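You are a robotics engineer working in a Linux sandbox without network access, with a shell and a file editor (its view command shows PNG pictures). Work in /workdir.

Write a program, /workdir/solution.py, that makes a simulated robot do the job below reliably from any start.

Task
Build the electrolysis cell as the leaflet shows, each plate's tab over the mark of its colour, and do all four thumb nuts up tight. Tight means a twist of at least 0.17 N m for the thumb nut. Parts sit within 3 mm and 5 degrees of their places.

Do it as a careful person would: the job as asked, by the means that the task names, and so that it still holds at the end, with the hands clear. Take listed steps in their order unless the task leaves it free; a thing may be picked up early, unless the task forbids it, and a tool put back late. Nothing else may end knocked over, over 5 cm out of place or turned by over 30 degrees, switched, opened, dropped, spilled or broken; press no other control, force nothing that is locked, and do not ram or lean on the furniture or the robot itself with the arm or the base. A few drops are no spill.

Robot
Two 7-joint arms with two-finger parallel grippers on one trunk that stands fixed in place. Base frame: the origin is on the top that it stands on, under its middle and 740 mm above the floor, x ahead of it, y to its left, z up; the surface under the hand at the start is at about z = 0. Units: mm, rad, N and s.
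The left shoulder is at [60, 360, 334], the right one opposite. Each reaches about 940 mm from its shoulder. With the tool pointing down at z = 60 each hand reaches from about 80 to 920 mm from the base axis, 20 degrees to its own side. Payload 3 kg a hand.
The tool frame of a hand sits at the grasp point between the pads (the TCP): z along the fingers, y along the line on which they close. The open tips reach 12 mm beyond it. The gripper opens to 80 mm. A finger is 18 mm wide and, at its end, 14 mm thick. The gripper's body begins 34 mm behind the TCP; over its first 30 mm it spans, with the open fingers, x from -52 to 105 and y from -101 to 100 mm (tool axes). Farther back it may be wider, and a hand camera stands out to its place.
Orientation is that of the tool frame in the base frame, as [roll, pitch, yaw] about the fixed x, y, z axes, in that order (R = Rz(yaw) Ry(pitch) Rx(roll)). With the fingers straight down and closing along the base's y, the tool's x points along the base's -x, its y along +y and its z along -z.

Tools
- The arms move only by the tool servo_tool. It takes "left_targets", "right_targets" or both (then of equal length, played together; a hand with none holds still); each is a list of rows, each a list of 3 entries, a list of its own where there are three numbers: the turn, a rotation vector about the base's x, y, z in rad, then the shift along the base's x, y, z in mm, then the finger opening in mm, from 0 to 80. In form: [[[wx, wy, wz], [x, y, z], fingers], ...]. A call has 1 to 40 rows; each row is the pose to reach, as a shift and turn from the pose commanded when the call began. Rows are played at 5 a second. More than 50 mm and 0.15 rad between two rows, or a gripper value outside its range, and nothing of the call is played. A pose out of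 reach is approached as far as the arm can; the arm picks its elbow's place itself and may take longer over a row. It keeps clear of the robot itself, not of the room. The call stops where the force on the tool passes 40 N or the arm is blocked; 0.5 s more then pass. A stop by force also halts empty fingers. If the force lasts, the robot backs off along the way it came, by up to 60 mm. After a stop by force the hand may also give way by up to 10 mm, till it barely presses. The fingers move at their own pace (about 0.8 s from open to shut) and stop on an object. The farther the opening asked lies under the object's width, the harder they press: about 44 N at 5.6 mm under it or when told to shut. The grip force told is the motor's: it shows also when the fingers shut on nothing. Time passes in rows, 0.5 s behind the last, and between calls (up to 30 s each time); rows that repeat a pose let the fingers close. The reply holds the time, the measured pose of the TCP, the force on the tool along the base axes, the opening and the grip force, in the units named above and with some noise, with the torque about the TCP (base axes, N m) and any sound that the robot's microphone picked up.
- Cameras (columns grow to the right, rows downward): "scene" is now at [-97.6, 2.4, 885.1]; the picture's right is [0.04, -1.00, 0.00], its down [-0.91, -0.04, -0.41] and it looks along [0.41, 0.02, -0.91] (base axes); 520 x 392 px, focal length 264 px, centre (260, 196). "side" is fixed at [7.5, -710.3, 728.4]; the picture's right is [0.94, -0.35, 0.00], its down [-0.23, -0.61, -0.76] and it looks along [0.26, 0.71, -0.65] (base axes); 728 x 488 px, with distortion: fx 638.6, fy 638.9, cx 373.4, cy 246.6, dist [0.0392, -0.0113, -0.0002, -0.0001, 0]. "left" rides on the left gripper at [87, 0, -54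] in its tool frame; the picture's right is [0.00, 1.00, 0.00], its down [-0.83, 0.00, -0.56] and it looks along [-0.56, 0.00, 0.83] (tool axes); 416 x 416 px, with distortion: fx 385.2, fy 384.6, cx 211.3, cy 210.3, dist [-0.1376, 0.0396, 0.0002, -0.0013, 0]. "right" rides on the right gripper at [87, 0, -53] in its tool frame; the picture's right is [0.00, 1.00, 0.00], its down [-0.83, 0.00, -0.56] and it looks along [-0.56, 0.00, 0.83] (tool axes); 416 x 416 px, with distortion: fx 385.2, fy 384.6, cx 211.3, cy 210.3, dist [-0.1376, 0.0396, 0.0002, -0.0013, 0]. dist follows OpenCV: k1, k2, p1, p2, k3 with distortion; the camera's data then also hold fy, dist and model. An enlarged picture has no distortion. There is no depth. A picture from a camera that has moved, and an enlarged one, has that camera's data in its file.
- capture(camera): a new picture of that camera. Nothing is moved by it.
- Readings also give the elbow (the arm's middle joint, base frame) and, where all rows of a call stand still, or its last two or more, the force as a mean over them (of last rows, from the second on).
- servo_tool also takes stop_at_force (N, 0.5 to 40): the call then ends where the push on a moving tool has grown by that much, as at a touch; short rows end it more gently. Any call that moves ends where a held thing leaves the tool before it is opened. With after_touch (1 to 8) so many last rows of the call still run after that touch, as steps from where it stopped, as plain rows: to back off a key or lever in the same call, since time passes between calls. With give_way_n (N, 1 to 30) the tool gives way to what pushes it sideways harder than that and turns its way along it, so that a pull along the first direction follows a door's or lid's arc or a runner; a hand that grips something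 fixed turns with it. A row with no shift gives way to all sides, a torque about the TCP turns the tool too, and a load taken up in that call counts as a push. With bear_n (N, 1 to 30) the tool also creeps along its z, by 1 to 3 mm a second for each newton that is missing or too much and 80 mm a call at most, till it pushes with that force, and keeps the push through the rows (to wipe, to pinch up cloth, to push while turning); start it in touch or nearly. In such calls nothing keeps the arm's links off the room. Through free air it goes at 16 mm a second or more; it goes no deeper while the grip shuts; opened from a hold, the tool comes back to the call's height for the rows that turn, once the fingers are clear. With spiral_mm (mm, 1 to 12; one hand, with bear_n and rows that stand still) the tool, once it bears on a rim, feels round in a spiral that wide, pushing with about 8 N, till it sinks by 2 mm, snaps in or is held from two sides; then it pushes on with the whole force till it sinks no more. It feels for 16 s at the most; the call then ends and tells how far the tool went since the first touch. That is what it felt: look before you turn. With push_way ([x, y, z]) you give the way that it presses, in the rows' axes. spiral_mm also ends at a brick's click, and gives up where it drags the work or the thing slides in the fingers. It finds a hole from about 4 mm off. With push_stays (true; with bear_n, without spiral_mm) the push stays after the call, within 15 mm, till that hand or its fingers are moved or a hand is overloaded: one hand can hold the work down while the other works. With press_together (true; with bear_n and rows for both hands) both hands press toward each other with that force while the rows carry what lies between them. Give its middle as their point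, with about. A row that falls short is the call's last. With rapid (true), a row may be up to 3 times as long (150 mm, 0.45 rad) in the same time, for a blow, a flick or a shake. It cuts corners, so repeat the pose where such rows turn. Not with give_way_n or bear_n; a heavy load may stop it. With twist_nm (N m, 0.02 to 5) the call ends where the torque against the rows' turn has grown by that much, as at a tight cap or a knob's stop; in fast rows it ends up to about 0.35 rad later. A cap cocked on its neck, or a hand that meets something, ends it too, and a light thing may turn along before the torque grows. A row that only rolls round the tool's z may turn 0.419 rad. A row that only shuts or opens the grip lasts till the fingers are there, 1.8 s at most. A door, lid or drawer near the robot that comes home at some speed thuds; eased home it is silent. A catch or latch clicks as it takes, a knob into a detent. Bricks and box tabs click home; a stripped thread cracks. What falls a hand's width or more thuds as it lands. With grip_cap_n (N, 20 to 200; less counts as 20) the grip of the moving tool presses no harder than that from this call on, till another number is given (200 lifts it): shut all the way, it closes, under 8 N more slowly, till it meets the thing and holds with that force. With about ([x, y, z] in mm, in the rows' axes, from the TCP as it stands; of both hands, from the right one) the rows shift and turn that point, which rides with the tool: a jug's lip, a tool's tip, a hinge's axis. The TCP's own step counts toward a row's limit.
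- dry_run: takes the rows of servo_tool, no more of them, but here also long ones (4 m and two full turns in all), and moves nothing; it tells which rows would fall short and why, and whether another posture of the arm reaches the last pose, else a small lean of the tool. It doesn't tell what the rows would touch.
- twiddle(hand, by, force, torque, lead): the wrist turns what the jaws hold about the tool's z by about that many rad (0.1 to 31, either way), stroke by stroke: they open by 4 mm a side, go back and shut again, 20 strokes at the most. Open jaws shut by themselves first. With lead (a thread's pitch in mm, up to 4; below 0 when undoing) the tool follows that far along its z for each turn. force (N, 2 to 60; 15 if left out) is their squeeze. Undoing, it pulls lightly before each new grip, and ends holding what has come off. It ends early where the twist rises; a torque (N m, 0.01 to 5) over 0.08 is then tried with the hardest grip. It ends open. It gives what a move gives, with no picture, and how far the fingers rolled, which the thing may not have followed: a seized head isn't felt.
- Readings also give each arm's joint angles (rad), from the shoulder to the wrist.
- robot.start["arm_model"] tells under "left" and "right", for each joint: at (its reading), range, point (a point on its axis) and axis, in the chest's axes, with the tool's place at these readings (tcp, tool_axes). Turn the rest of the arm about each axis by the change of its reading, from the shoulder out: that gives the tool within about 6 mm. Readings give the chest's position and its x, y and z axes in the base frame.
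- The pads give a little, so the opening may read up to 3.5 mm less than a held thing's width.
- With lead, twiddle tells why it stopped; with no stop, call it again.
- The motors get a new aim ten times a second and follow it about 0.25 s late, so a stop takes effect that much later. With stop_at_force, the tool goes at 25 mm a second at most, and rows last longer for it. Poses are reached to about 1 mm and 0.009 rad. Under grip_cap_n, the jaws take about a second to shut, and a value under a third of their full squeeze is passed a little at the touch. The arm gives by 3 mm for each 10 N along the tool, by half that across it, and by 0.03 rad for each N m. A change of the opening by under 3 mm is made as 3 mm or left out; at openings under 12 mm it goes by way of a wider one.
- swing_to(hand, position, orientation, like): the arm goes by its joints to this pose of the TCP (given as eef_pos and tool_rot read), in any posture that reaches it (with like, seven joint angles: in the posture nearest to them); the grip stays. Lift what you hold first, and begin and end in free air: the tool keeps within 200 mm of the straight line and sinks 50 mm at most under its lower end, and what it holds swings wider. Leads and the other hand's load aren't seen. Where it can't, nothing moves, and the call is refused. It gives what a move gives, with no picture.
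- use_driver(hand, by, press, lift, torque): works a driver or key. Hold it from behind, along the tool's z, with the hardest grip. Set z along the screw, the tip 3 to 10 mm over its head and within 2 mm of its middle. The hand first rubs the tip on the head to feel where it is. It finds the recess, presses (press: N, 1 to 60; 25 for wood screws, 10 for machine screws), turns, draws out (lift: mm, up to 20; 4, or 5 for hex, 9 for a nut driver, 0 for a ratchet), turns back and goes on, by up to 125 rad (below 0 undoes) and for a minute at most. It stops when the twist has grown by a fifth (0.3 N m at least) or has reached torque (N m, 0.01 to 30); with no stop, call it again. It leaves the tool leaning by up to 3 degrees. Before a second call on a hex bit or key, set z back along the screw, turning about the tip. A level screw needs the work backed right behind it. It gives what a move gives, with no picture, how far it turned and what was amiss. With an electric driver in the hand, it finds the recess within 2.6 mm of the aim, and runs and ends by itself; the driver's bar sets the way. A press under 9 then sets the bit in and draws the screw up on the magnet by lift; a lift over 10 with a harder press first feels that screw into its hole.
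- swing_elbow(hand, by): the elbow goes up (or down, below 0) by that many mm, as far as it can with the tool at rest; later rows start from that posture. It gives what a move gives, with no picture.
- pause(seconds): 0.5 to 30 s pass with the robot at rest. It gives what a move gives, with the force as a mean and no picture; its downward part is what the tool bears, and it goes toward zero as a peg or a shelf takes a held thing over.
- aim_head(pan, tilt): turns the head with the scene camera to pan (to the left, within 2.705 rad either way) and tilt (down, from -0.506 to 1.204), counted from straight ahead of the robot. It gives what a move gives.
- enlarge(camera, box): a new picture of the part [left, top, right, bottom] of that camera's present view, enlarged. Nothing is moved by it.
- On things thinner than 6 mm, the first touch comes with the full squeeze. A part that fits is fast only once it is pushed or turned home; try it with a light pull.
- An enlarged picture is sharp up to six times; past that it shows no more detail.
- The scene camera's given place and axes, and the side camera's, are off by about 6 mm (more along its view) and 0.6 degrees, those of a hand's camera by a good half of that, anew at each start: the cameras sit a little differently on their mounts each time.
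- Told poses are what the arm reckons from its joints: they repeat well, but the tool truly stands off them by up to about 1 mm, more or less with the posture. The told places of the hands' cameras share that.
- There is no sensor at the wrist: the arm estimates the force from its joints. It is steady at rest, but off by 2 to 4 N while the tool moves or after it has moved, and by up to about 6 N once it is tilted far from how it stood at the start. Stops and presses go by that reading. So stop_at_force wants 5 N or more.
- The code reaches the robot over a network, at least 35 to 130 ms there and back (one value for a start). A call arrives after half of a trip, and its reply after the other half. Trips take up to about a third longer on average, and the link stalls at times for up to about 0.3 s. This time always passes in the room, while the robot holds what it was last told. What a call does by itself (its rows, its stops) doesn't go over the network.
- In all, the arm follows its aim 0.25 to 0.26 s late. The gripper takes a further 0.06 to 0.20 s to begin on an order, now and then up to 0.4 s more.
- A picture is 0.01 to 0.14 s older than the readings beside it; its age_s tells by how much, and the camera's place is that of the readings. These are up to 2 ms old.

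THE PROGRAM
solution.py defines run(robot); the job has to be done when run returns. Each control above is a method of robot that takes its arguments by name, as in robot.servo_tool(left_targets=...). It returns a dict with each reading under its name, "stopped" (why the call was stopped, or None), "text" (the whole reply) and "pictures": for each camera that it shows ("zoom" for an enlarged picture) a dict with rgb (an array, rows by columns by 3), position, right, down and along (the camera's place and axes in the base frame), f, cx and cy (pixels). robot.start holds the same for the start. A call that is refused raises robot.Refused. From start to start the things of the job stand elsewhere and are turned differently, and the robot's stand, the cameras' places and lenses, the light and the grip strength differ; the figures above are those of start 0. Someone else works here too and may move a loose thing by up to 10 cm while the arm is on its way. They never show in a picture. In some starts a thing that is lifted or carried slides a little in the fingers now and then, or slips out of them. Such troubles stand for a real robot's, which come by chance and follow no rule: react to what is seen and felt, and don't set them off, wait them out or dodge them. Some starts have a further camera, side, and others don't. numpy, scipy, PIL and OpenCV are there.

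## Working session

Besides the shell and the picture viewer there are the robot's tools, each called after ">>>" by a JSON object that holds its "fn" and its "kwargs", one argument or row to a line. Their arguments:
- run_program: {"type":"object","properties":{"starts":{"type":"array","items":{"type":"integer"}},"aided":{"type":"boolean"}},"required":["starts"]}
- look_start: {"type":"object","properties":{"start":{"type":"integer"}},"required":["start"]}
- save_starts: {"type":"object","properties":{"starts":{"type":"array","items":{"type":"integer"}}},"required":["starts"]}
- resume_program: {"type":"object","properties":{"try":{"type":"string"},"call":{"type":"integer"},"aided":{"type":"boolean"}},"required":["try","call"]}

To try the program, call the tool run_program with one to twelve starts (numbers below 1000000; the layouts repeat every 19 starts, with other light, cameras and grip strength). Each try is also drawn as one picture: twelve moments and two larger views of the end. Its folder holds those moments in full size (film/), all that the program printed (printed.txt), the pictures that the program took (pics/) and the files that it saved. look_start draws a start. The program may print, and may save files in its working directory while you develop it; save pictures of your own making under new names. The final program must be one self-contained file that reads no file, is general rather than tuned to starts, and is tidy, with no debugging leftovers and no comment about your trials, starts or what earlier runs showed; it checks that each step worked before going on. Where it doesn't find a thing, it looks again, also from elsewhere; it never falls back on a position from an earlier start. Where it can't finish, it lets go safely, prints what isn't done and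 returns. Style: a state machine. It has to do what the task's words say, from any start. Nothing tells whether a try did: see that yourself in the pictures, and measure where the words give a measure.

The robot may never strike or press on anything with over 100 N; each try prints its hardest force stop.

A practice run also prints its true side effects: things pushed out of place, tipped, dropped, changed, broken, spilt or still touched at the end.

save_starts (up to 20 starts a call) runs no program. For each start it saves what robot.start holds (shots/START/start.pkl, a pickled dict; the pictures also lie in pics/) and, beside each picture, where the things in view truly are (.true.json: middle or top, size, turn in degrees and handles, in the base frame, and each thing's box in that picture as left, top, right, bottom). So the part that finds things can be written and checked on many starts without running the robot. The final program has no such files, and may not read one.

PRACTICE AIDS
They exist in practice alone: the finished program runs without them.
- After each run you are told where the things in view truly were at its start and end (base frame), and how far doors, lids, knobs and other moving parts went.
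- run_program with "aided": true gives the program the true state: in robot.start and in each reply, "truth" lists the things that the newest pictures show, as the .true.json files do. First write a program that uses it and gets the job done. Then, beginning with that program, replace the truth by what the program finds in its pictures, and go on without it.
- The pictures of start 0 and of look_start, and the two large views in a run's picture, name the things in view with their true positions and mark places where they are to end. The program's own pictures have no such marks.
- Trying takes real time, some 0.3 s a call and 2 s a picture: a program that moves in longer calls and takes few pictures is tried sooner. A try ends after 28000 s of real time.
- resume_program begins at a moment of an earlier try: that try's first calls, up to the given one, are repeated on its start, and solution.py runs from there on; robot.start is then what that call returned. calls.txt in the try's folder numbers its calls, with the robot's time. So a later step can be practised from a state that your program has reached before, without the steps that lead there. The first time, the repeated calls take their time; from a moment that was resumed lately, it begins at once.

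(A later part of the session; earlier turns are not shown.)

```bash
cd /workdir/dev; cat m5_plan.py
```

```text
# ---------------------------------------------------------------- planning grips

TIP = 12.0              # how far the fingertips reach beyond the TCP
TIP_GAP = 0.7           # what they keep free of a surface below them
LOW_LOOK, HOVER, HIGH_LOOK = 45.0, 25.0, 65.0
RELEASE = 8.0           # how far the fingers open to let a part go
DETOUR = 9.0            # the cost of setting a part down and taking it anew
DOWNWARD = np.array([0, 0, -1.0])
TABLE = box((-300, 1000), (-1000, 1000), (-50, 0))
PITCHES = (0, -0.2, 0.2, -0.35, 0.35, -0.47, 0.47, -0.6, 0.6)
PAD_HEIGHT = 19.0       # how far above the fingertips the pads still hold
DRAGS, NUDGES = (20.0, 30.0, 60.0, 110.0), (24.0, 16.0, 32.0)
STROKE = 3.6            # the turn of the wrist on a nut, where there is room for it
NUT_HELD = DOWN @ pose((0, 0, -7))
NUT_UPRIGHT = -0.994    # a held nut's axis along the tool's z, at the least
CAMERA_PLACE, CAMERA_SIGHT = np.array([87, 0, -54]), np.array([-0.45, 0, 0.893])


def gripper(tool, closed, opened):
    """The room that the gripper takes, with a margin, while the fingers go between two openings."""
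    boxes = [box((-27, 27), (-103, 103), (-100, -31.5)), box((-34, 34), (-103, 103), (-100, -55)),
             box((-54, 0), (-24, 24), (-100, -43)), box((0, 80), (-10, 10), (-100, -55)),
             Box(pose(CAMERA_PLACE, (0, -0.59, 0)), np.full(3, 16.0))]
    for side in (-1, 1):
        for x, thickness, z in ((10.5, 15, (-7, TIP + TIP_GAP)), (12, 22, (-20, -7)), (12, 29, (-32, -20))):
            boxes.append(box((-x, x), (side * (closed / 2 - 1), side * (opened / 2 + thickness)), z))
    return [solid.at(tool) for solid in boxes]


def corners_of(boxes):
    return np.concatenate([solid.corners() for solid in boxes])


def first_hit(points, way, boxes):
    """How far the points can go along the way before one of them enters a box."""
    nearest = math.inf
    for solid in boxes:
        enter, leave = crossings(points, way, solid)
        nearest = enter[enter < leave].min(initial=nearest)
    return nearest


class Clutter:
    """The things around a place."""

    def __init__(self, boxes, place, radius=170.0):
        self.boxes = [TABLE] + [b for b in boxes if off_slab(np.asarray(place), b.pose, b.half) < radius]
        points = np.concatenate([np.zeros((0, 3))] + [b.wires() for b in self.boxes[1:]])
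        self.points = points[np.linalg.norm((points - place)[:, :2], axis=1) < radius]

    def leeway(self, boxes, way=DOWNWARD):
        """How far the boxes can go along the way; below 0 they have gone too far already."""
        return min(first_hit(corners_of(boxes), way, self.boxes), first_hit(self.points, -way, boxes))

    def resting(self, shape, T):
        """The level pose in which the shape comes to rest at T's place, or None if it would tip there."""
        level = flat(*T[:3, 3], yaw_of(T))
        level = moved(level, self.leeway(shape.bulk(level)) * DOWNWARD)
        x, y, z = shape.half
        quarters = [box((a * x / 4, a * x), (b * y / 4, b * y), (-z, z)).at(level) for a in (-1, 1) for b in (-1, 1)]
        return level if all(self.leeway([quarter]) < 4.5 for quarter in quarters) else None


@dataclass
class Step:
    """A part of the cell and its seats in the cell's frame, which differ only by the part's symmetry."""
    shape: Shape
    seats: list
    guide_top: float    # the top of the pins or rods that it goes on
    highest: float      # how far above its seat they guide it well enough to let it go


def assembly():
    """The steps of the leaflet."""
    steps, foot = [], STACK_FOOT
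    for shape, yaws in ((GASKET, (0, 1)), (ANODE, (1,)), (MEMBRANE, (0, 1)), (CATHODE, (0,)),
                        (GASKET, (0, 1)), (BLOCK, (0, 1))):
        half = shape.half[2]
        steps.append(Step(shape, [flat(0, 0, foot + half, yaw * math.pi) for yaw in yaws], PIN_TOP, PIN_TOP - 5 - foot))
        foot += 2 * half
    for x in (ROD_X, -ROD_X):
        steps.append(Step(BAR, [flat(x, 0, foot + 4, yaw * math.pi / 2) for yaw in (1, -1)], ROD_TOP, 9))
    for x, y in RODS:
        steps.append(Step(NUT, [flat(x, y, NUT_SEAT, yaw * math.pi / 6) for yaw in range(12)], ROD_TOP, 1))
    return steps


def tidied(shape, T):
    """The same pose by the part's symmetry: face up, or for a nut with its y level."""
    if shape is NUT:
        return T @ flat(0, 0, 0, math.atan2(T[2, 1], T[2, 0]))
    return T @ DOWN if T[2, 2] < 0 else T


@dataclass
class Reach:
    """A pose of a hand's tool, the way in which the tool comes to it, and the posture above it."""
    hand: str
    tool: np.ndarray
    cost: float
    way: np.ndarray = field(default_factory=DOWNWARD.copy)
    width: float = 0.0      # of the part between the fingers
    opening: float = 0.0    # of the fingers around it
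    on_floor: bool = False
    shift: np.ndarray = None    # the way along which shut fingers then move the part
    high: np.ndarray = None

    def back(self, distance):
        return moved(self.tool, -distance * self.way)

    def alike(self, other):
        return (other is not None and self.hand == other.hand and (self.shift is None) == (other.shift is None)
                and math.dist(self.tool[:3, 3], other.tool[:3, 3]) < 25
                and (self.tool[:3, :3] * other.tool[:3, :3]).sum() > 1 + 2 * math.cos(0.25))

    def same_spots(self, other):
        """Whether the fingers, of either hand, come down at the same spots."""
        return math.dist(self.tool[:2, 3], other.tool[:2, 3]) < 7 and abs(self.tool[:3, 1] @ other.tool[:3, 1]) > 0.95


class Planner:
    """Chooses how parts are taken, put on the cell and set down."""

    def __init__(self, room, joints):
        self.room, self.joints = room, joints
        self.failed, self.outlooks = [], []     # what not to try again in the same way

    def cheapest(self, options, distance, extra=None, like=None):
        """The option that costs least with its posture, of those that the tool can draw back from.

        Options like an earlier plan are favoured, and those like a failed one are shunned.
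        """
        for option in options:
            option.cost += sum(1.5 * option.alike(other) + 2 * option.same_spots(other) for other in self.failed)
            option.cost -= 1.5 * option.alike(like)
        best = None
        for option in sorted(options, key=lambda entry: entry.cost):
            limit = best.cost - 0.1 if best else math.inf
            if option.cost >= limit:
                break
            q, cost = self.room.posture(option.hand, option.tool, self.joints(option.hand))
            cost += option.cost
            if extra and cost < limit:
                cost += extra(option, q)
            if cost >= limit:
                continue
            low = self.room.glide(option.hand, q, option.back(distance))
            high = None if low is None else self.room.above(option.hand, low, HIGH_LOOK)
            if high is not None:
                best = replace(option, cost=cost, high=high)
        return best

    def lookout(self, point, distance):
        """A hand's pose for a look at the point from that far, or None."""
        choices = []
        for hand, yaw, lean in itertools.product(HANDS, np.arange(12) * math.tau / 12, (0, -0.3, 0.3)):
            tool = flat(0, 0, 0, yaw) @ DOWN @ pose(turn=(0, lean, 0))
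            tool[:3, 3] = point - tool[:3, :3] @ (CAMERA_PLACE + distance * CAMERA_SIGHT)
            q, cost = self.room.posture(hand, tool, self.joints(hand), travelling=True)
            if q is not None and not hidden(carry(tool, CAMERA_PLACE), point[None], LEAFLET.bulk(self.room.leaflet))[0]:
                again = sum(apart(tool, seen)[0] < 100 and apart(tool, seen)[1] < 1.2 for seen in self.outlooks)
                choices.append(Reach(hand, tool, cost + abs(lean + 0.15) + 3 * again, high=q))
        best = min(choices, key=lambda choice: choice.cost, default=None)
        self.outlooks += [best.tool] if best else []
        return best

    def circuit(self, hand, stations):
        """Postures for looks at the cell from these stations, turned to the side that suits the arm best."""
        rounds = [[self.room.posture(hand, flat(*self.room.cell[:3, 3], n * math.tau / 8) @ station @ DOWN, None, True)
                   for station in stations] for n in range(8)]
        best = min(rounds, key=lambda stops: sum(min(cost, 20) for _, cost in stops))
        return [q for q, _ in best if q is not None]

    def placing(self, step, hand, held, width, clutter, like=None):
        """How the hand, with the part at held in its frame, puts it on the cell; None if it can't."""
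        if held[2, 2] > (NUT_UPRIGHT if step.shape is NUT else -0.85):
            return None
        if step.shape is NUT:
            held = pose(held[:3, 3]) @ DOWN
        options = []
        for seat in step.seats:
            tool = self.room.cell @ seat @ inverse(held)
            lift = max(0, -clutter.leeway(gripper(tool, width, width + RELEASE)))
            if lift <= step.highest:
                options.append(Reach(hand, moved(tool, (0, 0, lift)), 0.04 * lift, width=width))
        return self.cheapest(options, HOVER, self.turning_cost if step.shape is NUT else None, like)

    def turning_cost(self, option, q):
        forth = self.room.roll_range(option.hand, q)[1]
        return math.inf if forth < 1.2 else 0.8 * max(0, STROKE - forth)

    def turning(self, place):
        """How a hand best takes a nut that is on its rod at this place in the cell's frame, to turn it on."""
        tools = [self.room.cell @ flat(*place, n * math.tau / 12) @ inverse(NUT_HELD) for n in range(12)]
        return self.cheapest([Reach(hand, tool, 0.0) for tool in tools for hand in HANDS], HOVER, self.turning_cost)

    def grips(self, shape, T, clutter):
        """The grips with which the fingers can close on the part at T."""
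        for hold in shape.holds:
            solid = hold.solid.at(T)
            along, closing = solid.pose[:3, :2].T
            if abs(closing[2]) > (0.25 if shape is NUT else 0.75):
                continue
            lines = [closing]
            if abs(closing[2]) > 0.03 and shape is not NUT:
                lines.append(closing * (1, 1, 0) / math.hypot(*closing[:2]))
            wires = solid.wires()
            for line, sign in itertools.product(lines, (1, -1)):
                side = np.cross(sign * line, DOWNWARD) / math.hypot(*line[:2])
                plumb = np.c_[side, sign * line, np.cross(side, sign * line)]
                up = T[:3, 2] @ plumb
                square = np.clip(math.atan2(-up[0], -up[2]), -0.8, 0.8)
                for pitch, offset in itertools.product([p for p in PITCHES if abs(p - square) > 0.05] + [square], hold.offsets):
                    tool = pose(solid.pose[:3, 3] + offset * along)
                    tool[:3, :3] = plumb @ pose(turn=(0, pitch, 0))[:3, :3]
                    askew = math.acos(np.clip(-tool[:3, 2] @ T[:3, 2], -1, 1)) + math.acos(min(1, line @ closing))
                    cost = hold.cost + 0.04 * abs(offset) + tilt_of(tool) + 3 * askew
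                    yield from self.closing_on(wires, hold.bite, Reach("", tool, cost, way=plumb[:, 2]), clutter)

    @staticmethod
    def closing_on(wires, bite, grip, clutter):
        """Centres the tool on a hold and lowers it as far as is good or the clutter lets it."""
        points = carry(inverse(grip.tool), wires)
        points = points[abs(points[:, 0]) < 8]
        low, high = points[:, 1].min(), points[:, 1].max()
        tops = [points[abs(points[:, 1] - y) < 0.9, 2].min() for y in (low, high)]
        bite = min(bite, max(4, bite - abs(tops[0] - tops[1]) / 2))
        tool = grip.tool @ pose((0, (low + high) / 2, max(tops) + bite - TIP))
        for play in (5, 2.5):
            opening = high - low + 2 * play
            short = max(0, -clutter.leeway(gripper(tool, high - low, opening), grip.way))
            if 1.5 < bite - short < PAD_HEIGHT - abs(tops[0] - tops[1]) and opening < 79:
                cost = grip.cost + 0.15 * min(short, 8) + 1.5 / (bite - short) + 0.3 * (5 - play)
                yield replace(grip, tool=moved(tool, -short * grip.way), cost=cost, width=high - low,
                              opening=opening, on_floor=bite - short < 4)
            if not short:
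                break

    def picking(self, step, T, boxes, cell_clutter, like=None):
        """The best grip on the part at T, with an eye to putting it on the cell; None if there is none."""
        onward = {}

        def placing_cost(option, q):
            held = inverse(option.tool) @ T
            if step.shape is NUT and held[2, 2] < NUT_UPRIGHT:
                held = NUT_HELD
            key = (option.hand, *np.round(held[:3, 3] / 4), *np.round(held[:3, :3].ravel() * 12))
            if key not in onward:
                placing = self.placing(step, option.hand, held, option.width, cell_clutter)
                onward[key] = min(placing.cost, DETOUR - 1) if placing else DETOUR
            return onward[key]

        grips = self.grips(step.shape, T, Clutter(boxes, T[:3, 3]))
        return self.cheapest([replace(grip, hand=hand) for grip in grips for hand in HANDS], LOW_LOOK, placing_cost, like)

    @staticmethod
    def drags(shape, T, clutter):
        """The shifts by which the part at T can be dragged, each with the pose and the points for the press.

        A sheet that leans steeply is pressed on its high side, which tips it level on what it leans on.
        """
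        if shape.half[1] > 20 and abs(T[2, 1]) > 0.25:
            uphill = np.sign(T[2, 1])
            for length in NUDGES:
                shift = flat(0, 0, 0, yaw_of(T))[:3, 1] * uphill * length
                lying = clutter.resting(shape, moved(T, shift))
                if lying is not None and lying[2, 3] < T[2, 3] + 8:
                    yield shift, moved(lying, -shift), [(x, 0.85 * uphill, 1) for x in (0, -0.3, 0.3)]
        shifts = [flat(0, 0, 0, n * math.tau / 12)[:3, 0] * length for length in DRAGS for n in range(12)]
        for shift in sorted(shifts, key=lambda s: 2 * np.linalg.norm(s) + math.dist(T[:3, 3] + s, TABLE_MIDDLE)):
            if min(clutter.leeway(shape.bulk(moved(T, n / 5 * shift))) for n in range(1, 6)) > -2.5:
                yield shift, T, [(x, y, 1) for x in (0, -0.7, 0.7) for y in (0, -0.6, 0.6)]

    def dragging(self, step, T, boxes, cell_clutter, like=None):
        """How to press on a part with shut fingers and drag it to where it can be gripped, or None."""
        shape, clutter = step.shape, Clutter(boxes, T[:3, 3], 260)

        def blocked(option, q):
            end = moved(option.tool, option.shift)
            leeway = min(clutter.leeway(gripper(tool, 2, 2)) for tool in (option.tool, end))
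            return 0 if leeway > -2 and self.room.glide(option.hand, q, end) is not None else math.inf

        plans = []
        for shift, pressed, points in self.drags(shape, T, clutter):
            lying = clutter.resting(shape, moved(pressed, shift))
            grip = None if lying is None else self.picking(step, lying, boxes, cell_clutter)
            if grip is None:
                continue
            top, options = Clutter(shape.bulk(pressed), T[:3, 3]), []
            for point, n, lean in itertools.product(carry(pressed, shape.half * points), range(12), (0, -0.3)):
                tool = flat(*point, n * math.tau / 12) @ DOWN @ pose(turn=(0, lean, 0)) @ pose((0, 0, -TIP))
                tool = moved(tool, (top.leeway(gripper(tool, 2, 2)) + TIP_GAP) * DOWNWARD)
                cost = DETOUR + 0.03 * math.dist(point[:2], T[:2, 3]) + 0.1 * (tool[2, 3] - T[2, 3] - TIP) - 5 * lean
                options += [Reach(hand, tool, cost, shift=shift) for hand in HANDS]
            option = self.cheapest(options, LOW_LOOK, blocked, like)
            if option and pressed is not T:
                return option
            plans += [(grip.cost, option)] if option else []
            if len(plans) > 4:
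                break
        return min(plans, key=lambda plan: plan[0])[1] if plans else None

    @staticmethod
    def release_pose(shape, held, width):
        """The tool's pose over a flat top at the origin that lets the part go as level and low as can be."""
        up = (DOWN @ held)[:3, 2]
        lean, axis = math.acos(np.clip(up[2], -1, 1)), np.array([up[1], -up[0], 0]) / (math.hypot(*up[:2]) + 1e-9)
        choices = []
        for angle in np.minimum(lean, np.arange(7) * 0.15):
            tool = pose(turn=angle * axis) @ DOWN
            tool = moved(tool, -(tool @ held)[:3, 3])
            part, fingers = (corners_of(boxes)[:, 2].min()
                             for boxes in (shape.bulk(tool @ held), gripper(tool, width, width + RELEASE)))
            fall = max(0, part - fingers)
            choices.append((0.1 * fall + (fall / 14) ** 4 - 3 * angle, moved(tool, (0, 0, fall - part))))
        return min(choices, key=lambda choice: choice[0])[1]

    def setting_down(self, step, hand, held, width, boxes, cell_clutter):
        """How to lay the held part on a free spot where it is easy to take, and how it will lie there."""
        shape = step.shape
        release = self.release_pose(shape, held, width)
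        half = abs(corners_of(shape.boxes)).max(0)
        level = flat(0, 0, half[2], yaw_of(release @ held))
        footprint = box((-half[0] - 12, half[0] + 12), (-half[1] - 24, half[1] + 24), (-half[2], half[2]))
        spots = grid((400, 0, 0), (210, 560), 35)
        here = tool_poses(hand, self.joints(hand))[0, :3, 3]
        costs = 6 * np.maximum(0, 100 - self.room.off_leaflet(spots))
        for place, near in [(self.room.cell, 180)] + [(failed.tool, 70) for failed in self.failed]:
            costs += 6 * np.maximum(0, near - np.linalg.norm((spots - place[:3, 3])[:, :2], axis=1))
        costs += np.linalg.norm(spots - here, axis=1) + np.linalg.norm(spots - TABLE_MIDDLE, axis=1)
        for spot in spots[np.argsort(costs)]:
            clutter, options = Clutter(boxes, spot), []
            for yaw in np.arange(8) * math.tau / 8:
                place = flat(*spot, yaw)
                room_taken = footprint.at(place @ level)
                floor = -clutter.leeway([room_taken])
                even = all(first_hit(corner[None], DOWNWARD, clutter.boxes) + floor < 0.5
                           for corner in room_taken.corners()[::2]) and floor < 6
                tool = moved(place @ release, (0, 0, floor))
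                if even and clutter.leeway(gripper(tool, width, width + RELEASE)) > -0.5:
                    options.append(Reach(hand, tool, 0.0, width=width))
            option = self.cheapest(options, LOW_LOOK)
            if option:
                lying = option.tool @ inverse(release) @ level
                again = self.picking(step, lying, boxes, cell_clutter)
                if again and again.cost < DETOUR:
                    return option, lying
        raise Trouble(f"there is no free spot to set the {shape.name} down")
```

```bash
cd /workdir/dev; cat m6_world.py; cat dbg.py; cat build.sh
```

```text
# ---------------------------------------------------------------- what is where

HEAD_TILT = 1.13
TABLE_AREA = ((370, 0), (350, 600))     # middle and reach
ROBOT_FEET = (((0, 0), 55), ((60, 360), 100), ((60, -360), 100))    # middles and radii
CALIBRATION_VIEWS = [flat(25, 0, 185, -1.2), flat(25, 0, 185, 1.2), flat(85, 15, 185, 0), flat(15, -15, 125, 0)]


class Eyes:
    """Takes views with the head's camera and with those of the hands."""

    def __init__(self, arms):
        self.arms = arms
        self.cameras = {name: Camera() for name in ("scene", *HANDS)}
        self.seats = {hand: inverse(arms.tool(hand)) @ told_pose(arms.reading["pictures"][hand]) for hand in HANDS}

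    def look(self, hand):
        self.arms.call("pause", seconds=0.5)
        picture = self.arms.call("capture", camera=hand)["pictures"][hand]
        tool, gap = self.arms.tool(hand), self.arms.width(hand) / 2
        pad = gap + 1.5 if self.arms.squeezing(hand) else gap - 2
        fingers = [box((-12, 12), (side * pad, side * (gap + 32)), (-34, 14)).at(tool) for side in (-1, 1)]
        return View(self.cameras[hand], [picture], fingers, told=tool @ self.seats[hand])

    def overview(self, pan):
        """The table and the leaflet from the head, pieced together from enlarged pictures."""
        self.arms.park()
        self.arms.call("aim_head", pan=pan, tilt=HEAD_TILT)
        whole = self.arms.call("capture", camera="scene")["pictures"]["scene"]
        tiles = []
        for xs, ys in itertools.product(((-20, 330), (330, 760)), ((-600, -200), (-200, 200), (200, 600))):
            top = LEAFLET_HEIGHT if xs[0] > 0 and sum(ys) == 0 else 0
            seen = carry(inverse(told_pose(whole)), box(xs, ys, (0, top)).corners())
            pixels = seen[:, :2] / seen[:, 2:] * whole["f"] + (whole["cx"], whole["cy"])
            frame = np.r_[np.maximum(pixels.min(0) - 2, 0), np.minimum(pixels.max(0) + 2, whole["rgb"].shape[1::-1])]
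            tiles.append(self.arms.call("enlarge", camera="scene", box=[int(n) for n in frame])["pictures"]["zoom"])
        return View(self.cameras["scene"], tiles, focal=950)


@dataclass(eq=False)
class Thing:
    shape: Shape
    pose: np.ndarray = None     # None while it is not known
    seen_close: bool = False
    missed_grips: int = 0
    leads: list = field(default_factory=list)   # where to search for it while it is missing
    portrait: View = None       # of a fixture, the first view in which a hand's camera found it

    @property
    def place(self):
        return self.pose[:3, 3]


class CellLost(Trouble):
    """A hand's camera does not show the cell where it was."""


def off_the_table(shape):
    """The shape as it looks before other things: the clear block shows its tint only against the table."""
    return shape.without_colours() if shape is BLOCK else shape


def sliding_along(eye, T, rise):
    """T raised by that much along the line of sight from the eye."""
    sight = eye - T[:3, 3]
    return moved(T, sight * rise / sight[2])


def standing(eye, T):
    """The pose T, seen from the eye, of a thing that stands on the table."""
    return flat(*sliding_along(eye, T, -T[2, 3])[:3, 3], yaw_of(T))


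def bulk_of(things):
    return [solid for thing in things if thing.pose is not None for solid in thing.shape.bulk(thing.pose)]


def outside(points, circles):
    """Which points lie, seen from above, in none of the circles."""
    free = np.ones(np.shape(points)[:-1], bool)
    for middle, radius in circles:
        free &= np.linalg.norm(points[..., :2] - middle[:2], axis=-1) > radius
    return free


def table_places(height, step):
    places = grid((*TABLE_AREA[0], height), TABLE_AREA[1], step)
    return places[outside(places, ROBOT_FEET)]


class World:
    """Where the things are, as far as the views have shown it."""

    def __init__(self, room):
        self.room = room
        self.leaflet, self.trays = Thing(LEAFLET), [Thing(SHEET_TRAY), Thing(BAR_TRAY)]
        self.loose = [Thing(step.shape) for step in assembly()]
        self.built = []     # with their poses in the cell's frame
        self.mirages = []   # things from the head's views that a closer look did not bear out

    def known(self, without=None):
        return [thing for thing in self.loose if thing.pose is not None and thing is not without]

    def unknown(self, shape):
        return [thing for thing in self.loose if thing.pose is None and thing.shape is shape]

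    def forget(self, part):
        if not part.seen_close:
            self.mirages.append(replace(part))
        part.pose, part.seen_close, part.leads = None, False, [np.r_[part.place[:2], 10]]

    def built_things(self):
        return [Thing(thing.shape, self.room.cell @ thing.pose) for thing in self.built]

    def on_cell(self, T):
        return math.dist(T[:2, 3], self.room.cell[:2, 3]) < 60 and T[2, 3] > STACK_FOOT

    def cell_boxes(self):
        """The cell as far as it is built, and the leaflet."""
        return (bulk_of([Thing(CELL, self.room.cell)] + self.built_things())
                + [solid.grown(3) for solid in bulk_of([self.leaflet])])

    def boxes(self, without=None):
        return self.cell_boxes() + bulk_of(self.trays + self.known(without))

    def cell_clutter(self):
        return Clutter(self.cell_boxes(), self.room.cell[:3, 3])

    # -- from the head

    def find_cell(self, view):
        """Finds the leaflet and the cell's base."""
        if self.leaflet.pose is None:
            T, score = search(LEAFLET, view, grid((520, 0, 0), (130, 250), 6), 2, 0.2)[0]
            if score < 0.4:
                raise Trouble("the leaflet is not to be seen")
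            self.leaflet.pose = self.room.leaflet = standing(view.eye, T)
        shape = CELL.with_parts(self.built, (BAR, NUT))
        T, score = search(shape, view.without(bulk_of([self.leaflet])), table_places(0, 7), 3)[0]
        if score < 0.3:
            raise Trouble("the cell's base is not to be seen")
        self.room.cell = standing(view.eye, T)

    def survey(self, view):
        """Finds the trays and parts whose places are not known."""
        view = view.without([solid.grown(3) for solid in bulk_of([self.leaflet] + self.built_things())])
        for tray in self.trays:
            if tray.pose is None:
                T, score = search(tray.shape, view, table_places(0, 7), 2, 0.2)[0]
                tray.pose = standing(view.eye, T) if score > 0.3 else None
        for shape in (GASKET, ANODE, MEMBRANE, CATHODE, BAR, NUT, BLOCK):
            missing = self.unknown(shape)
            if missing:
                taken = self.rivals(shape) + [thing for thing in self.mirages if thing.shape is shape]
                if shape is BLOCK:
                    taken += [Thing(CELL, self.room.cell)] + [t for t in self.known() if t.shape not in (BAR, NUT)]
                found = self.candidates(shape, view, table_places(12, 5 if shape in (BAR, NUT) else 7), len(missing), taken)
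                for part, (T, score) in zip(missing, found):
                    if score > 0.3:
                        part.pose, part.leads = self.rested(part, T, view.eye, 25), []

    def rivals(self, shape, without=None):
        """The other things of this shape that lie in plain sight."""
        built = self.built_things() if shape in (BAR, NUT) else []
        return [thing for thing in self.known(without) + built if thing.shape is shape]

    def masked(self, view, rivals):
        """The view, blind to the rivals and to the leaflet with its drawings."""
        return view.without([solid.grown(1) for solid in bulk_of(rivals + [self.leaflet])])

    @staticmethod
    def candidates(shape, view, places, count, taken):
        """The likeliest poses among the places for things of this shape, apart from the taken ones."""
        circles = [(thing.place, 18 if shape is NUT else 25) for thing in taken] + list(ROBOT_FEET)
        places = places[outside(places, circles) & view.shows(places)]
        found = search(shape, view, places, count + (8 if shape is BLOCK else 2)) if len(places) else []
        return [(T, score) for T, score in found if outside(T[:3, 3], circles)]

    def rested(self, part, T, eye, doubt):
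        """The pose T, moved along the line of sight to where the part lies on something."""
        shape, T = part.shape, tidied(part.shape, T)
        if T[2, 2] > 0.9985:
            T = flat(*T[:3, 3], yaw_of(T) if shape.turns else 0)
        floors = [thing.shape.boxes[0].at(thing.pose) for thing in self.trays + [Thing(CELL, self.room.cell)]
                  if thing.pose is not None]
        gaps = [Clutter(boxes, T[:3, 3]).leeway(shape.bulk(T)) for boxes in (floors, self.boxes(part))]
        gap = gaps[0] if gaps[0] < 0 else min(gaps, key=abs)
        return sliding_along(eye, T, -gap) if gap < doubt and (abs(gap) < doubt or gaps[0] < 0) else T

    # -- from a hand

    def convincing(self, shape, T):
        """The least score with which a hand's view shows such a thing there: a tray's ridges mimic the clear block."""
        if shape is BLOCK and any(off_slab(T[:3, 3] * (1, 1, 0), b.pose, b.half) < 5 for b in bulk_of(self.trays)):
            return 0.5
        return 0.33 if shape in (BLOCK, NUT) else 0.42

    def hunt(self, part, view, point):
        """Looks around the point, also on the cell, for a part whose place is not known."""
        shape, rivals = part.shape, self.rivals(part.shape)
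        levels = [grid((*point[:2], 10), 150, 5)]
        if math.dist(point[:2], self.room.cell[:2, 3]) < 150:
            levels += [grid(self.room.cell[:3, 3] + (0, 0, height), 70, 4) for height in (35, 55, 75)]
        masked = self.masked(view, rivals)
        found = [entry for places in levels for entry in self.candidates(shape, masked, places, 1, rivals)]
        T, score = max(found, key=lambda entry: entry[1], default=(None, 0))
        if T is not None and score >= self.convincing(shape, T):
            part.pose, part.seen_close, part.leads = self.rested(part, T, view.eye, 6), True, []

    def sight(self, part, view, reach, spread, heights=None):
        """Looks for the part within reach of where it is thought to be; tells whether it is there."""
        rivals = [thing for thing in self.rivals(part.shape, part) if math.dist(thing.place, part.place) > 20]
        T, score = locate(part.shape, [self.masked(view, rivals) if reach > 30 else view], part.pose, reach, spread, heights)
        if score < self.convincing(part.shape, T) or any(math.dist(thing.place, T[:3, 3]) < 10 for thing in rivals):
            return False
        part.pose, part.seen_close = self.rested(part, T, view.eye, 3.5), True
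        return True

    def sight_around(self, part, view):
        """Looks for the part at its place and then around it, and takes in its neighbours as well."""
        if not (self.sight(part, view, 24, 0.35) or self.sight(part, view, 120, math.pi, (5, 20))):
            return False
        for thing in self.known(part):
            if math.dist(thing.place, part.place) < 130 and view.shows(thing.place[None])[0] and not thing.seen_close:
                self.sight(thing, view, 15, 0.2)
        for fixture in self.trays + [self.leaflet]:
            if fixture.pose is not None and min(off_slab(part.place, b.pose, b.half) for b in bulk_of([fixture])) < 70:
                self.refit_fixture(fixture, view)
        part.pose = self.rested(part, part.pose, view.eye, 3.5)
        return True

    def refit_fixture(self, fixture, view):
        view = view.without(bulk_of(self.known()))
        views, steps = ([view, fixture.portrait], (0,)) if fixture.portrait else ([view], range(-9, 10, 3))
        starts = [fixture.pose @ pose((x, y, 0)) for x in steps for y in steps]
        T, score = best_fit(fixture.shape, starts, views, (4, 4, 0.1, 0.001, 0.001, 0.01), 3)
        if score > 0.4:
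            fixture.pose, fixture.portrait = T, views[-1]
            self.room.leaflet = self.leaflet.pose

    def sight_cell(self, view, blocks=()):
        """Measures the cell's pose; blocks hide parts of it. The bars have play, so they only guide the fit."""
        whole = CELL.with_parts(self.built, (BAR, NUT))
        outline, before = whole.without_colours(), self.room.cell
        starts = [before @ pose((x, y, 0)) for x in (-4, 0, 4) for y in (-4, 0, 4)]
        T, score = best_fit(outline, starts, [view], LEVEL, 3, blocks)
        if score < (0.33 if apart(T, before)[0] < 1.5 else 0.45):
            rough, _ = locate(whole, [view.without(blocks[:1])], before, 110, 0.8)
            T, score = fit(outline, standing(view.eye, rough), [view], LEVEL, 3, blocks)
            if score < 0.5:
                raise CellLost("the cell is not where it was")
        exact = CELL.with_parts(self.built, (NUT,)).without_colours()
        T, _ = fit(exact, T, [view], (0.7, 0.7, 0.1, 0.001, 0.001, 0.015), 1.0, blocks)
        self.room.cell = flat(*T[:2, 3], 0, yaw_of(T))

    def sight_on_guides(self, shape, seat, view):
        """The pose of a part that is on the pins or rods over this seat, or None if none shows there."""
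        starts = [self.room.cell @ seat @ pose((0, 0, z)) for z in (0, 3, 6, 10, 15, 22)]
        slack = (0.3, 0.3, 5, 0.02, 0.02, 0.02) if shape is NUT else (0.7, 0.7, 5, 0.1, 0.1, 0.02)
        T, score = best_fit(off_the_table(shape), starts, [view], slack, 2.5)
        return T if score > 0.48 else None


import pickle, time, traceback
_F = open('log.txt', 'w'); _VIEWS = []; _J = {}; _N = [0]
np.set_printoptions(precision=1, suppress=True, linewidth=200)
def _log(*a): print(*a, file=_F, flush=True)
_NAMES = {'cell gasket':GASKET,'anode plate':ANODE,'cathode plate':CATHODE,'membrane frame':MEMBRANE,'top cell block':BLOCK,'clamp bar':BAR,'thumb nut':NUT,'cell base':CELL,'leaflet':LEAFLET}
def _tpose(t):
    T=flat(*t['centre'],math.radians(t['yaw'])); n=t['name']
    if 'anode' in n: T=T@flat(12,0,0,math.pi)
    if 'cathode' in n: T=T@flat(-12,0,0,0)
    if 'bar' in n: T=T@flat(0,0,0,math.pi/2)
    if 'base' in n: T[2,3]=0
    if n=='leaflet': T=T@flat(0,-96.5,-133,math.pi/2)
    return T
def _ps(T): return 'None' if T is None else '(%.1f %.1f %.1f y%.0f t%.0f)' % (*T[:3,3], math.degrees(yaw_of(T)), math.degrees(math.acos(np.clip(T[2,2],-1,1))))
def _vs(shape, T):
    ts = [t for t in _J.get('truth', []) if getattr(_NAMES.get(t['name']),'name',0)==shape.name]
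    if not ts or T is None: return ''
    t = min(ts, key=lambda t: math.dist(_tpose(t)[:3,3], T[:3,3]))
    return ' err%s tt%s' % (T[:3,3]-_tpose(t)[:3,3], t['tilt'])
_call = Arms.call
def _logged(self, control, **a):
    _N[0] += 1
    try: r = _call(self, control, **a)
    except Trouble as e: _log('  #%d' % _N[0], control, 'REFUSED', str(e)[:200]); raise
    if r.get('truth'): _J['truth'] = r['truth']
    h = a.get('hand') or ('left' if 'left_targets' in a else 'right' if 'right_targets' in a else None)
    if h:
        ex = [l[:100] for l in r['text'].split('\n') if l and not l.startswith(('left','right','chest','head','clock','truth','stop'))]
        o = {k:v for k,v in a.items() if k not in ('hand','left_targets','right_targets','position','orientation','like')}
        T = self.tool(h)
        _log('  #%d' % _N[0], r['clock'], control[:5], h[0], o or '', T[:3,3], 'y%.0f t%.0f' % (math.degrees(yaw_of(T)), math.degrees(tilt_of(T))), 'w', r[h+'_gripper_width'], 'g', r[h+'_gripper_force'], 'F', r[h+'_wrist_force'], 'Mz', r[h+'_moment'][2], (r['stopped'] or '')[:70], ex or '')
    return r
Arms.call = _logged
_look = Eyes.look
def _looked(self, hand):
    v = _look(self, hand); j = _J['job']
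    _VIEWS.append(dict(n=_N[0], hand=hand, rgb=np.uint8(np.clip(v.rgb,0,255)), told=v.told, mount=v.camera.mount, focal=v.focal, centre=v.centre, known=np.packbits(v.known), grain=v.grain, tool=self.arms.tool(hand), width=self.arms.width(hand), truth=_J.get('truth'), state=_J['state'], cell=j.room.cell, held=j.held, part=j.part and (j.part.shape.name, j.part.pose), built=[(t.shape.name,t.pose.copy()) for t in j.world.built], loose=[(t.shape.name,t.pose) for t in j.world.loose], fixtures=[(t.shape.name,t.pose) for t in j.world.trays+[j.world.leaflet]]))
    _log('  look', len(_VIEWS)-1, hand[0])
    return v
Eyes.look = _looked
def _wrapfit(name):
    f = globals()[name]
    def g(shape, *a, **k):
        _J['depth'] = _J.get('depth', 0) + 1
        try: out = f(shape, *a, **k)
        finally: _J['depth'] -= 1
        if not _J['depth']:
            for T, s in (out if name == 'search' else [out]): _log('   ', name, shape.name, _ps(T), '%.2f' % s, _vs(shape, T))
        return out
    globals()[name] = g
for _n in ('search', 'locate', 'best_fit', 'fit'): _wrapfit(_n)
def _wrapstate(name):
    f = getattr(Job, name)
    def g(self):
        _J['state'] = name; t0 = time.process_time()
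        _log(name.upper(), self.todo[0].shape.name if self.todo else '', 12-len(self.todo))
        try: out = f(self)
        except Trouble as e: _log('TROUBLE', name, e); raise
        except Exception: _log(traceback.format_exc()); raise
        r = self.reach
        if name in ('choose','approach','carry','align') and r: _log('   plan', r.hand, _ps(r.tool), 'c%.1f w%.1f o%.0f' % (r.cost, r.width, r.opening), 'floor'*int(r.on_floor), '' if r.shift is None else r.shift, 'part', self.part and _ps(self.part.pose), 'held', _ps(self.held), 'cpu%.0f' % (time.process_time()-t0))
        return out
    setattr(Job, name, g)
for _s in State:
    if hasattr(Job, _s.name.lower()): _wrapstate(_s.name.lower())
_stroke = Job.stroke
def _stroked(self, nut, angle, squeeze, steps=1):
    t = _stroke(self, nut, angle, squeeze, steps); _log('   STROKE nut', [n is nut for n in self.nuts].index(True), 'a%.1f twist %.2f h%.2f' % (t[0], t[1], self.height_of(nut))); return t
Job.stroke = _stroked
_print = print
def print(*a, **k):
    if k or a[0].startswith(('Not done', 'The cell')): _print(*a, **k)
    else: _J.setdefault('tr', []).append(a[0][:45])
_route = Room.route
def _routed(self, hand, start, goal, other, barred=()):
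    try: return _route(self, hand, start, goal, other, barred)
    except Trouble: _log('   NOROUTE', hand, np.round(start,2).tolist(), np.round(goal,2).tolist(), np.round(other,2).tolist()); raise
Room.route = _routed
def run(robot):
    job = _J['job'] = Job(robot); _J['truth'] = robot.start.get('truth', [])
    try: job.run()
    except Exception: _log(traceback.format_exc()); raise
    finally: _log('END', job.arms.reading['clock'], _J.get('tr')); pickle.dump(_VIEWS, open('views.pkl', 'wb'))
#!/bin/bash
cd /workdir/dev; cat m0_head.py m1_body.py m2_arms.py m3_shapes.py m4_sight.py m5_plan.py m6_world.py m7_job.py "$@" > ../solution.py; python3 -m pyflakes ../solution.py 2>/dev/null; python3 -m py_compile ../solution.py && wc -l ../solution.py
```

```bash
cd /workdir/dev; sed -n 1,300p m7_job.py
```

```text
# ---------------------------------------------------------------- the job

TOUCH, BUMP, PUSH = 5.0, 8.0, 12.0      # forces that end a move
NUT_WIDTH, NUT_OPENING = 24.0, 33.0
NUT_TRAVEL = 5.5        # from where a nut rests on its thread to its seat; a turn takes it 1 mm down
NUT_LOOSE = 0.2         # how far above its seat a nut is run down before any is tightened
LIGHT_GRIP, HARD_GRIP = 20, 200
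LEVERED = 0.85          # how far a nut's knurls part the jaws as these slip on it
FEELING_TURN = 0.13     # the turn between two readings of the jaws
SLIP_TURN = 1.3         # the jaws slip on a tight nut within this turn
TURNS_AT_TIGHTENING = 36
TROUBLES_PER_STEP = 14


class State(Enum):
    CLEAR_VIEW = auto()
    FIND_CELL = auto()
    CALIBRATE = auto()
    INSPECT = auto()
    SURVEY = auto()
    SEARCH = auto()
    CHOOSE = auto()
    APPROACH = auto()
    DRAG = auto()
    GRIP = auto()
    CARRY = auto()
    SET_DOWN = auto()
    ALIGN = auto()
    INSERT = auto()
    THREAD = auto()
    REVISIT = auto()
    CHECK = auto()
    RUN_DOWN = auto()
    TIGHTEN = auto()
    RECOVER = auto()
    GIVE_UP = auto()
    ABANDON = auto()
    FINISH = auto()
    DONE = auto()


class Job:
    """The state machine: each state is the method of its name, which returns the next state."""

    def __init__(self, robot):
        self.room = Room()
        self.arms = Arms(robot, self.room)
        self.eyes, self.world = Eyes(self.arms), World(self.room)
        self.planner = Planner(self.room, self.arms.joints)
        self.todo, self.skipped = assembly(), []
        self.uncalibrated, self.uninspected = list(HANDS), list(self.world.trays)
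        self.pans = itertools.cycle((0.0, 0.25, -0.25))
        self.overview = None
        self.cell_lost = True
        self.troubles = 0
        self.part = None        # the part that is being worked on
        self.reach = None       # the plan that a hand is following
        self.held = None        # the part's pose in that hand, while it is held
        self.placed = False     # whether the part was left on the cell and is yet to be checked
        self.nuts = []          # the nuts that are on, in the crosswise order of their rods
        self.tightenings = 0
        self.tight_nuts = 0     # how many nuts in a row were found tight

    @property
    def step(self):
        return self.todo[0]

    @property
    def hand(self):
        return self.reach.hand

    def run(self):
        state = State.CLEAR_VIEW
        while state is not State.DONE:
            try:
                state = getattr(self, state.name.lower())()
            except (Trouble, ValueError, cv2.error) as trouble:     # the latter two: a view or a plan makes no sense
                print(f"{state.name}: {trouble}")
                state = State.DONE if state is State.ABANDON else self.after(trouble)
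        undone = [f"{step.shape.name} not on" for step in self.skipped + self.todo]
        if self.tight_nuts < len(RODS):
            undone.append("thumb nuts not all tight")
        print("Not done: " + "; ".join(undone) if undone else "The cell is built and its four nuts are tight.")

    def after(self, trouble):
        """Takes note of a trouble; tells the state that deals with it."""
        self.troubles += 1
        self.cell_lost |= isinstance(trouble, CellLost)
        self.room.caution = min(12, self.room.caution + 3 * isinstance(trouble, HeldBack))
        return State.RECOVER if self.troubles < TROUBLES_PER_STEP + 4 else State.ABANDON

    def onward(self):
        """The state that takes the job up from where it stands."""
        if self.troubles >= TROUBLES_PER_STEP:
            return State.GIVE_UP
        if self.cell_lost:
            return State.FIND_CELL
        if self.uncalibrated:
            return State.CALIBRATE
        if self.uninspected:
            return State.INSPECT
        if self.holding():
            return State.CARRY
        if self.placed:
            return State.REVISIT
        if self.todo:
            return State.CHOOSE
        if any(self.height_of(nut) > NUT_LOOSE + 0.1 for nut in self.nuts):
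            return State.RUN_DOWN
        unfinished = self.tight_nuts < len(self.nuts) and self.tightenings < TURNS_AT_TIGHTENING
        return State.TIGHTEN if unfinished else State.FINISH

    # -- finding things

    def clear_view(self):
        """Draws both hands back and up from where they start."""
        for hand in HANDS:
            self.arms.slide(hand, moved(self.arms.tool(hand), (-100, 0, 120)))
        return self.onward()

    def find_cell(self):
        self.overview = self.eyes.overview(next(self.pans))
        self.world.find_cell(self.overview)
        self.cell_lost = False
        return self.onward()

    def calibrate(self):
        """Fits each hand camera's mount, and the head camera's, to the cell's base."""
        hand, rough = self.uncalibrated[0], self.room.cell
        views = []
        for q in self.planner.circuit(hand, CALIBRATION_VIEWS):
            self.arms.engage(hand, q)
            views.append(self.eyes.look(hand))
        T, _ = locate(CELL, views, rough, 24, 0.12)
        for reach in (8, 3):
            T, score = fit(CELL, flat(*T[:2, 3], 0, yaw_of(T)), views, LEVEL, reach, calibrate=True)
        if score < 0.5:
            views[0].camera.mount = np.eye(4)
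            raise CellLost(f"the {hand} camera does not show the cell where the head's camera did")
        self.room.cell = flat(*T[:2, 3], 0, yaw_of(T))
        shift = (self.room.cell - rough)[:3, 3]
        if np.linalg.norm(shift) < 25:
            self.overview.camera.mount = inverse(self.overview.told) @ moved(self.overview.pose, shift)
            self.world.leaflet.pose = self.room.leaflet = moved(self.room.leaflet, shift)
        self.uncalibrated.pop(0)
        if not self.uncalibrated:
            self.world.survey(self.overview)
        return self.onward()

    def survey(self):
        """Looks over the table from the head; should that not do, the hands will search all of it."""
        self.troubles += 2
        self.world.survey(self.eyes.overview(next(self.pans)))
        if not any(part.shape is self.step.shape for part in self.world.known()):
            places = sorted(table_places(10, 170), key=lambda place: math.dist(place, self.room.cell[:3, 3]))
            self.world.unknown(self.step.shape)[0].leads = places
        return self.onward()

    def look_out(self, point, distance):
        """Brings a hand to where its camera shows the point, from another side than before."""
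        self.reach = self.planner.lookout(point, distance)
        if self.reach:
            self.arms.engage(self.hand, self.reach.high)
        return self.reach is not None

    def inspect(self):
        """Looks at a whole tray with a hand's camera: from close by, its ridges are too much alike."""
        tray = self.uninspected.pop(0)
        if tray.pose is not None and self.look_out(tray.place, 3 * tray.shape.half[1]):
            self.world.refit_fixture(tray, self.eyes.look(self.hand))
        return self.onward()

    def search(self):
        """Looks with a hand's camera at the next place where the missing part may lie."""
        point = self.part.leads.pop(0)
        if self.look_out(point, 240):
            self.world.hunt(self.part, self.eyes.look(self.hand), point)
        return self.onward()

    def sight_part(self):
        if not self.world.sight_around(self.part, self.eyes.look(self.hand)):
            self.world.forget(self.part)
            raise Trouble(f"the {self.part.shape.name} is not where it was")

    # -- taking a part

    def plan_taking(self, part, like=None):
        """A grip on the part or, if there is none that works, a way to drag it to where there is."""
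        situation = (self.step, part.pose, self.world.boxes(part), self.world.cell_clutter(), like)
        grip = self.planner.picking(*situation)
        if grip and (part.missed_grips < 2 or self.world.on_cell(part.pose)):
            return grip
        return self.planner.dragging(*situation) or grip

    def choose(self):
        """Picks the part for the next step; a part that has gone missing is searched for first."""
        self.part = next((part for part in self.world.unknown(self.step.shape) if part.leads), None)
        if self.part:
            return State.SEARCH
        plans = [(self.plan_taking(part), part) for part in self.world.known() if part.shape is self.step.shape]
        if not plans:
            return State.SURVEY
        self.reach, self.part = min(plans, key=lambda plan: plan[0].cost if plan[0] else math.inf)
        if self.reach is None:
            self.world.forget(self.part)
            raise Trouble(f"there is no way to take the {self.part.shape.name} as it seems to lie")
        return State.APPROACH

    def approach(self):
        """Looks from above and again from close by, until the plan holds."""
        for _ in range(5):
            self.arms.engage(self.hand, self.reach.high)
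            self.sight_part()
            earlier, self.reach = self.reach, self.plan_taking(self.part, self.reach)
            if self.reach is None:
                return State.CHOOSE
            if not self.reach.alike(earlier):
                continue
            self.arms.fingers(self.hand, self.reach.opening)
            self.arms.move(self.hand, self.reach.back(LOW_LOOK), step=25, stop_at_force=PUSH)
            self.sight_part()
            earlier, self.reach = self.reach, self.plan_taking(self.part, self.reach)
            if self.reach and self.reach.alike(earlier):
                return State.GRIP if self.reach.shift is None else State.DRAG
            self.arms.retreat(earlier, 5)
            if self.reach is None:
                return State.CHOOSE
        raise Trouble(f"no plan for taking the {self.part.shape.name} holds")

    def lower_fingers(self):
        """Brings the fingers to where the plan wants them; a floor or a top under them is felt for."""
        arms, hand, plan = self.arms, self.hand, self.reach
        if abs(arms.opening[hand] - plan.opening) > 2:
            arms.fingers(hand, plan.opening)
        arms.move(hand, plan.back(LOW_LOOK - 10))
        arms.move(hand, plan.back(16), step=10, stop_at_force=BUMP)
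        arms.settle(hand, plan.back(16), 0.6)
        feeling = plan.on_floor or plan.shift is not None
        if arms.slide(hand, plan.back(-3 if feeling else 0), step=2 if feeling else 4, stop_at_force=TOUCH):
            if (plan.tool - arms.tool(hand))[:3, 3] @ plan.way > (1.8 if plan.on_floor else 4):
                raise Trouble(f"the fingers met something on their way to the {self.part.shape.name}")
            if plan.shift is None:
                arms.move(hand, moved(arms.tool(hand), -TIP_GAP * plan.way))

    def drag(self):
        """Presses on a part with shut fingers and drags it."""
        arms, hand, part = self.arms, self.hand, self.part
        self.troubles += 1
        self.lower_fingers()
        start = arms.aim[hand]
        arms.slide(hand, moved(start, self.reach.shift), step=3, bear_n=TOUCH, push_way=DOWNWARD.tolist())
        part.pose, part.missed_grips = moved(part.pose, (arms.tool(hand) - start)[:3, 3]), 0
        arms.move(hand, moved(arms.tool(hand), (0, 0, LOW_LOOK)), step=12)
        arms.rise(hand)
        self.sight_part()
        return self.onward()

    def grip(self):
        arms, hand, part = self.arms, self.hand, self.part
        part.missed_grips += 1
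        self.lower_fingers()
        arms.fingers(hand, 0, grip_cap_n=part.shape.squeeze)
        self.held = inverse(arms.tool(hand)) @ part.pose
        self.held[1, 3] = (inverse(self.reach.tool) @ part.pose)[1, 3]      # the jaws centre what they hold
        self.check_width()
        if self.fast_on_cell():
            self.troubles += 1
            return self.leave_on_cell()
        arms.move(hand, moved(arms.aim[hand], -15 * self.reach.way), step=5)
        arms.retreat(self.reach, LOW_LOOK - 15)
        self.check_width()
        part.missed_grips = 0
        return State.CARRY

    def holding(self):
        return self.held is not None and -7 < self.arms.width(self.hand) - self.reach.width < 5

    def check_width(self):
        if not self.holding():
            raise Trouble(f"the fingers do not hold the {self.part.shape.name}")

    def held_pose(self):
        return self.arms.tool(self.hand) @ self.held

    def let_go(self, T):
        self.part.pose, self.held, self.room.load = T, None, np.zeros((0, 3))
        self.arms.fingers(self.hand, self.reach.width + RELEASE)

    # -- putting it on

    def sight_held(self, view):
        """Measures the part's pose in the fingers; tells whether the view shows it there."""
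        self.check_width()
        shape, tool = self.part.shape, self.arms.tool(self.hand)
        T, score = (nut_in_fingers(view, tool, self.held) if shape is NUT else
                    part_in_fingers(off_the_table(shape), view, tool, self.held))
        between_pads = min(off_slab(carry(tool, (0, 0, 6)), b.pose, b.half) for b in shape.bulk(T)) < 8
        seen = between_pads and score >= (0.2 if shape is NUT else 0.25)
```

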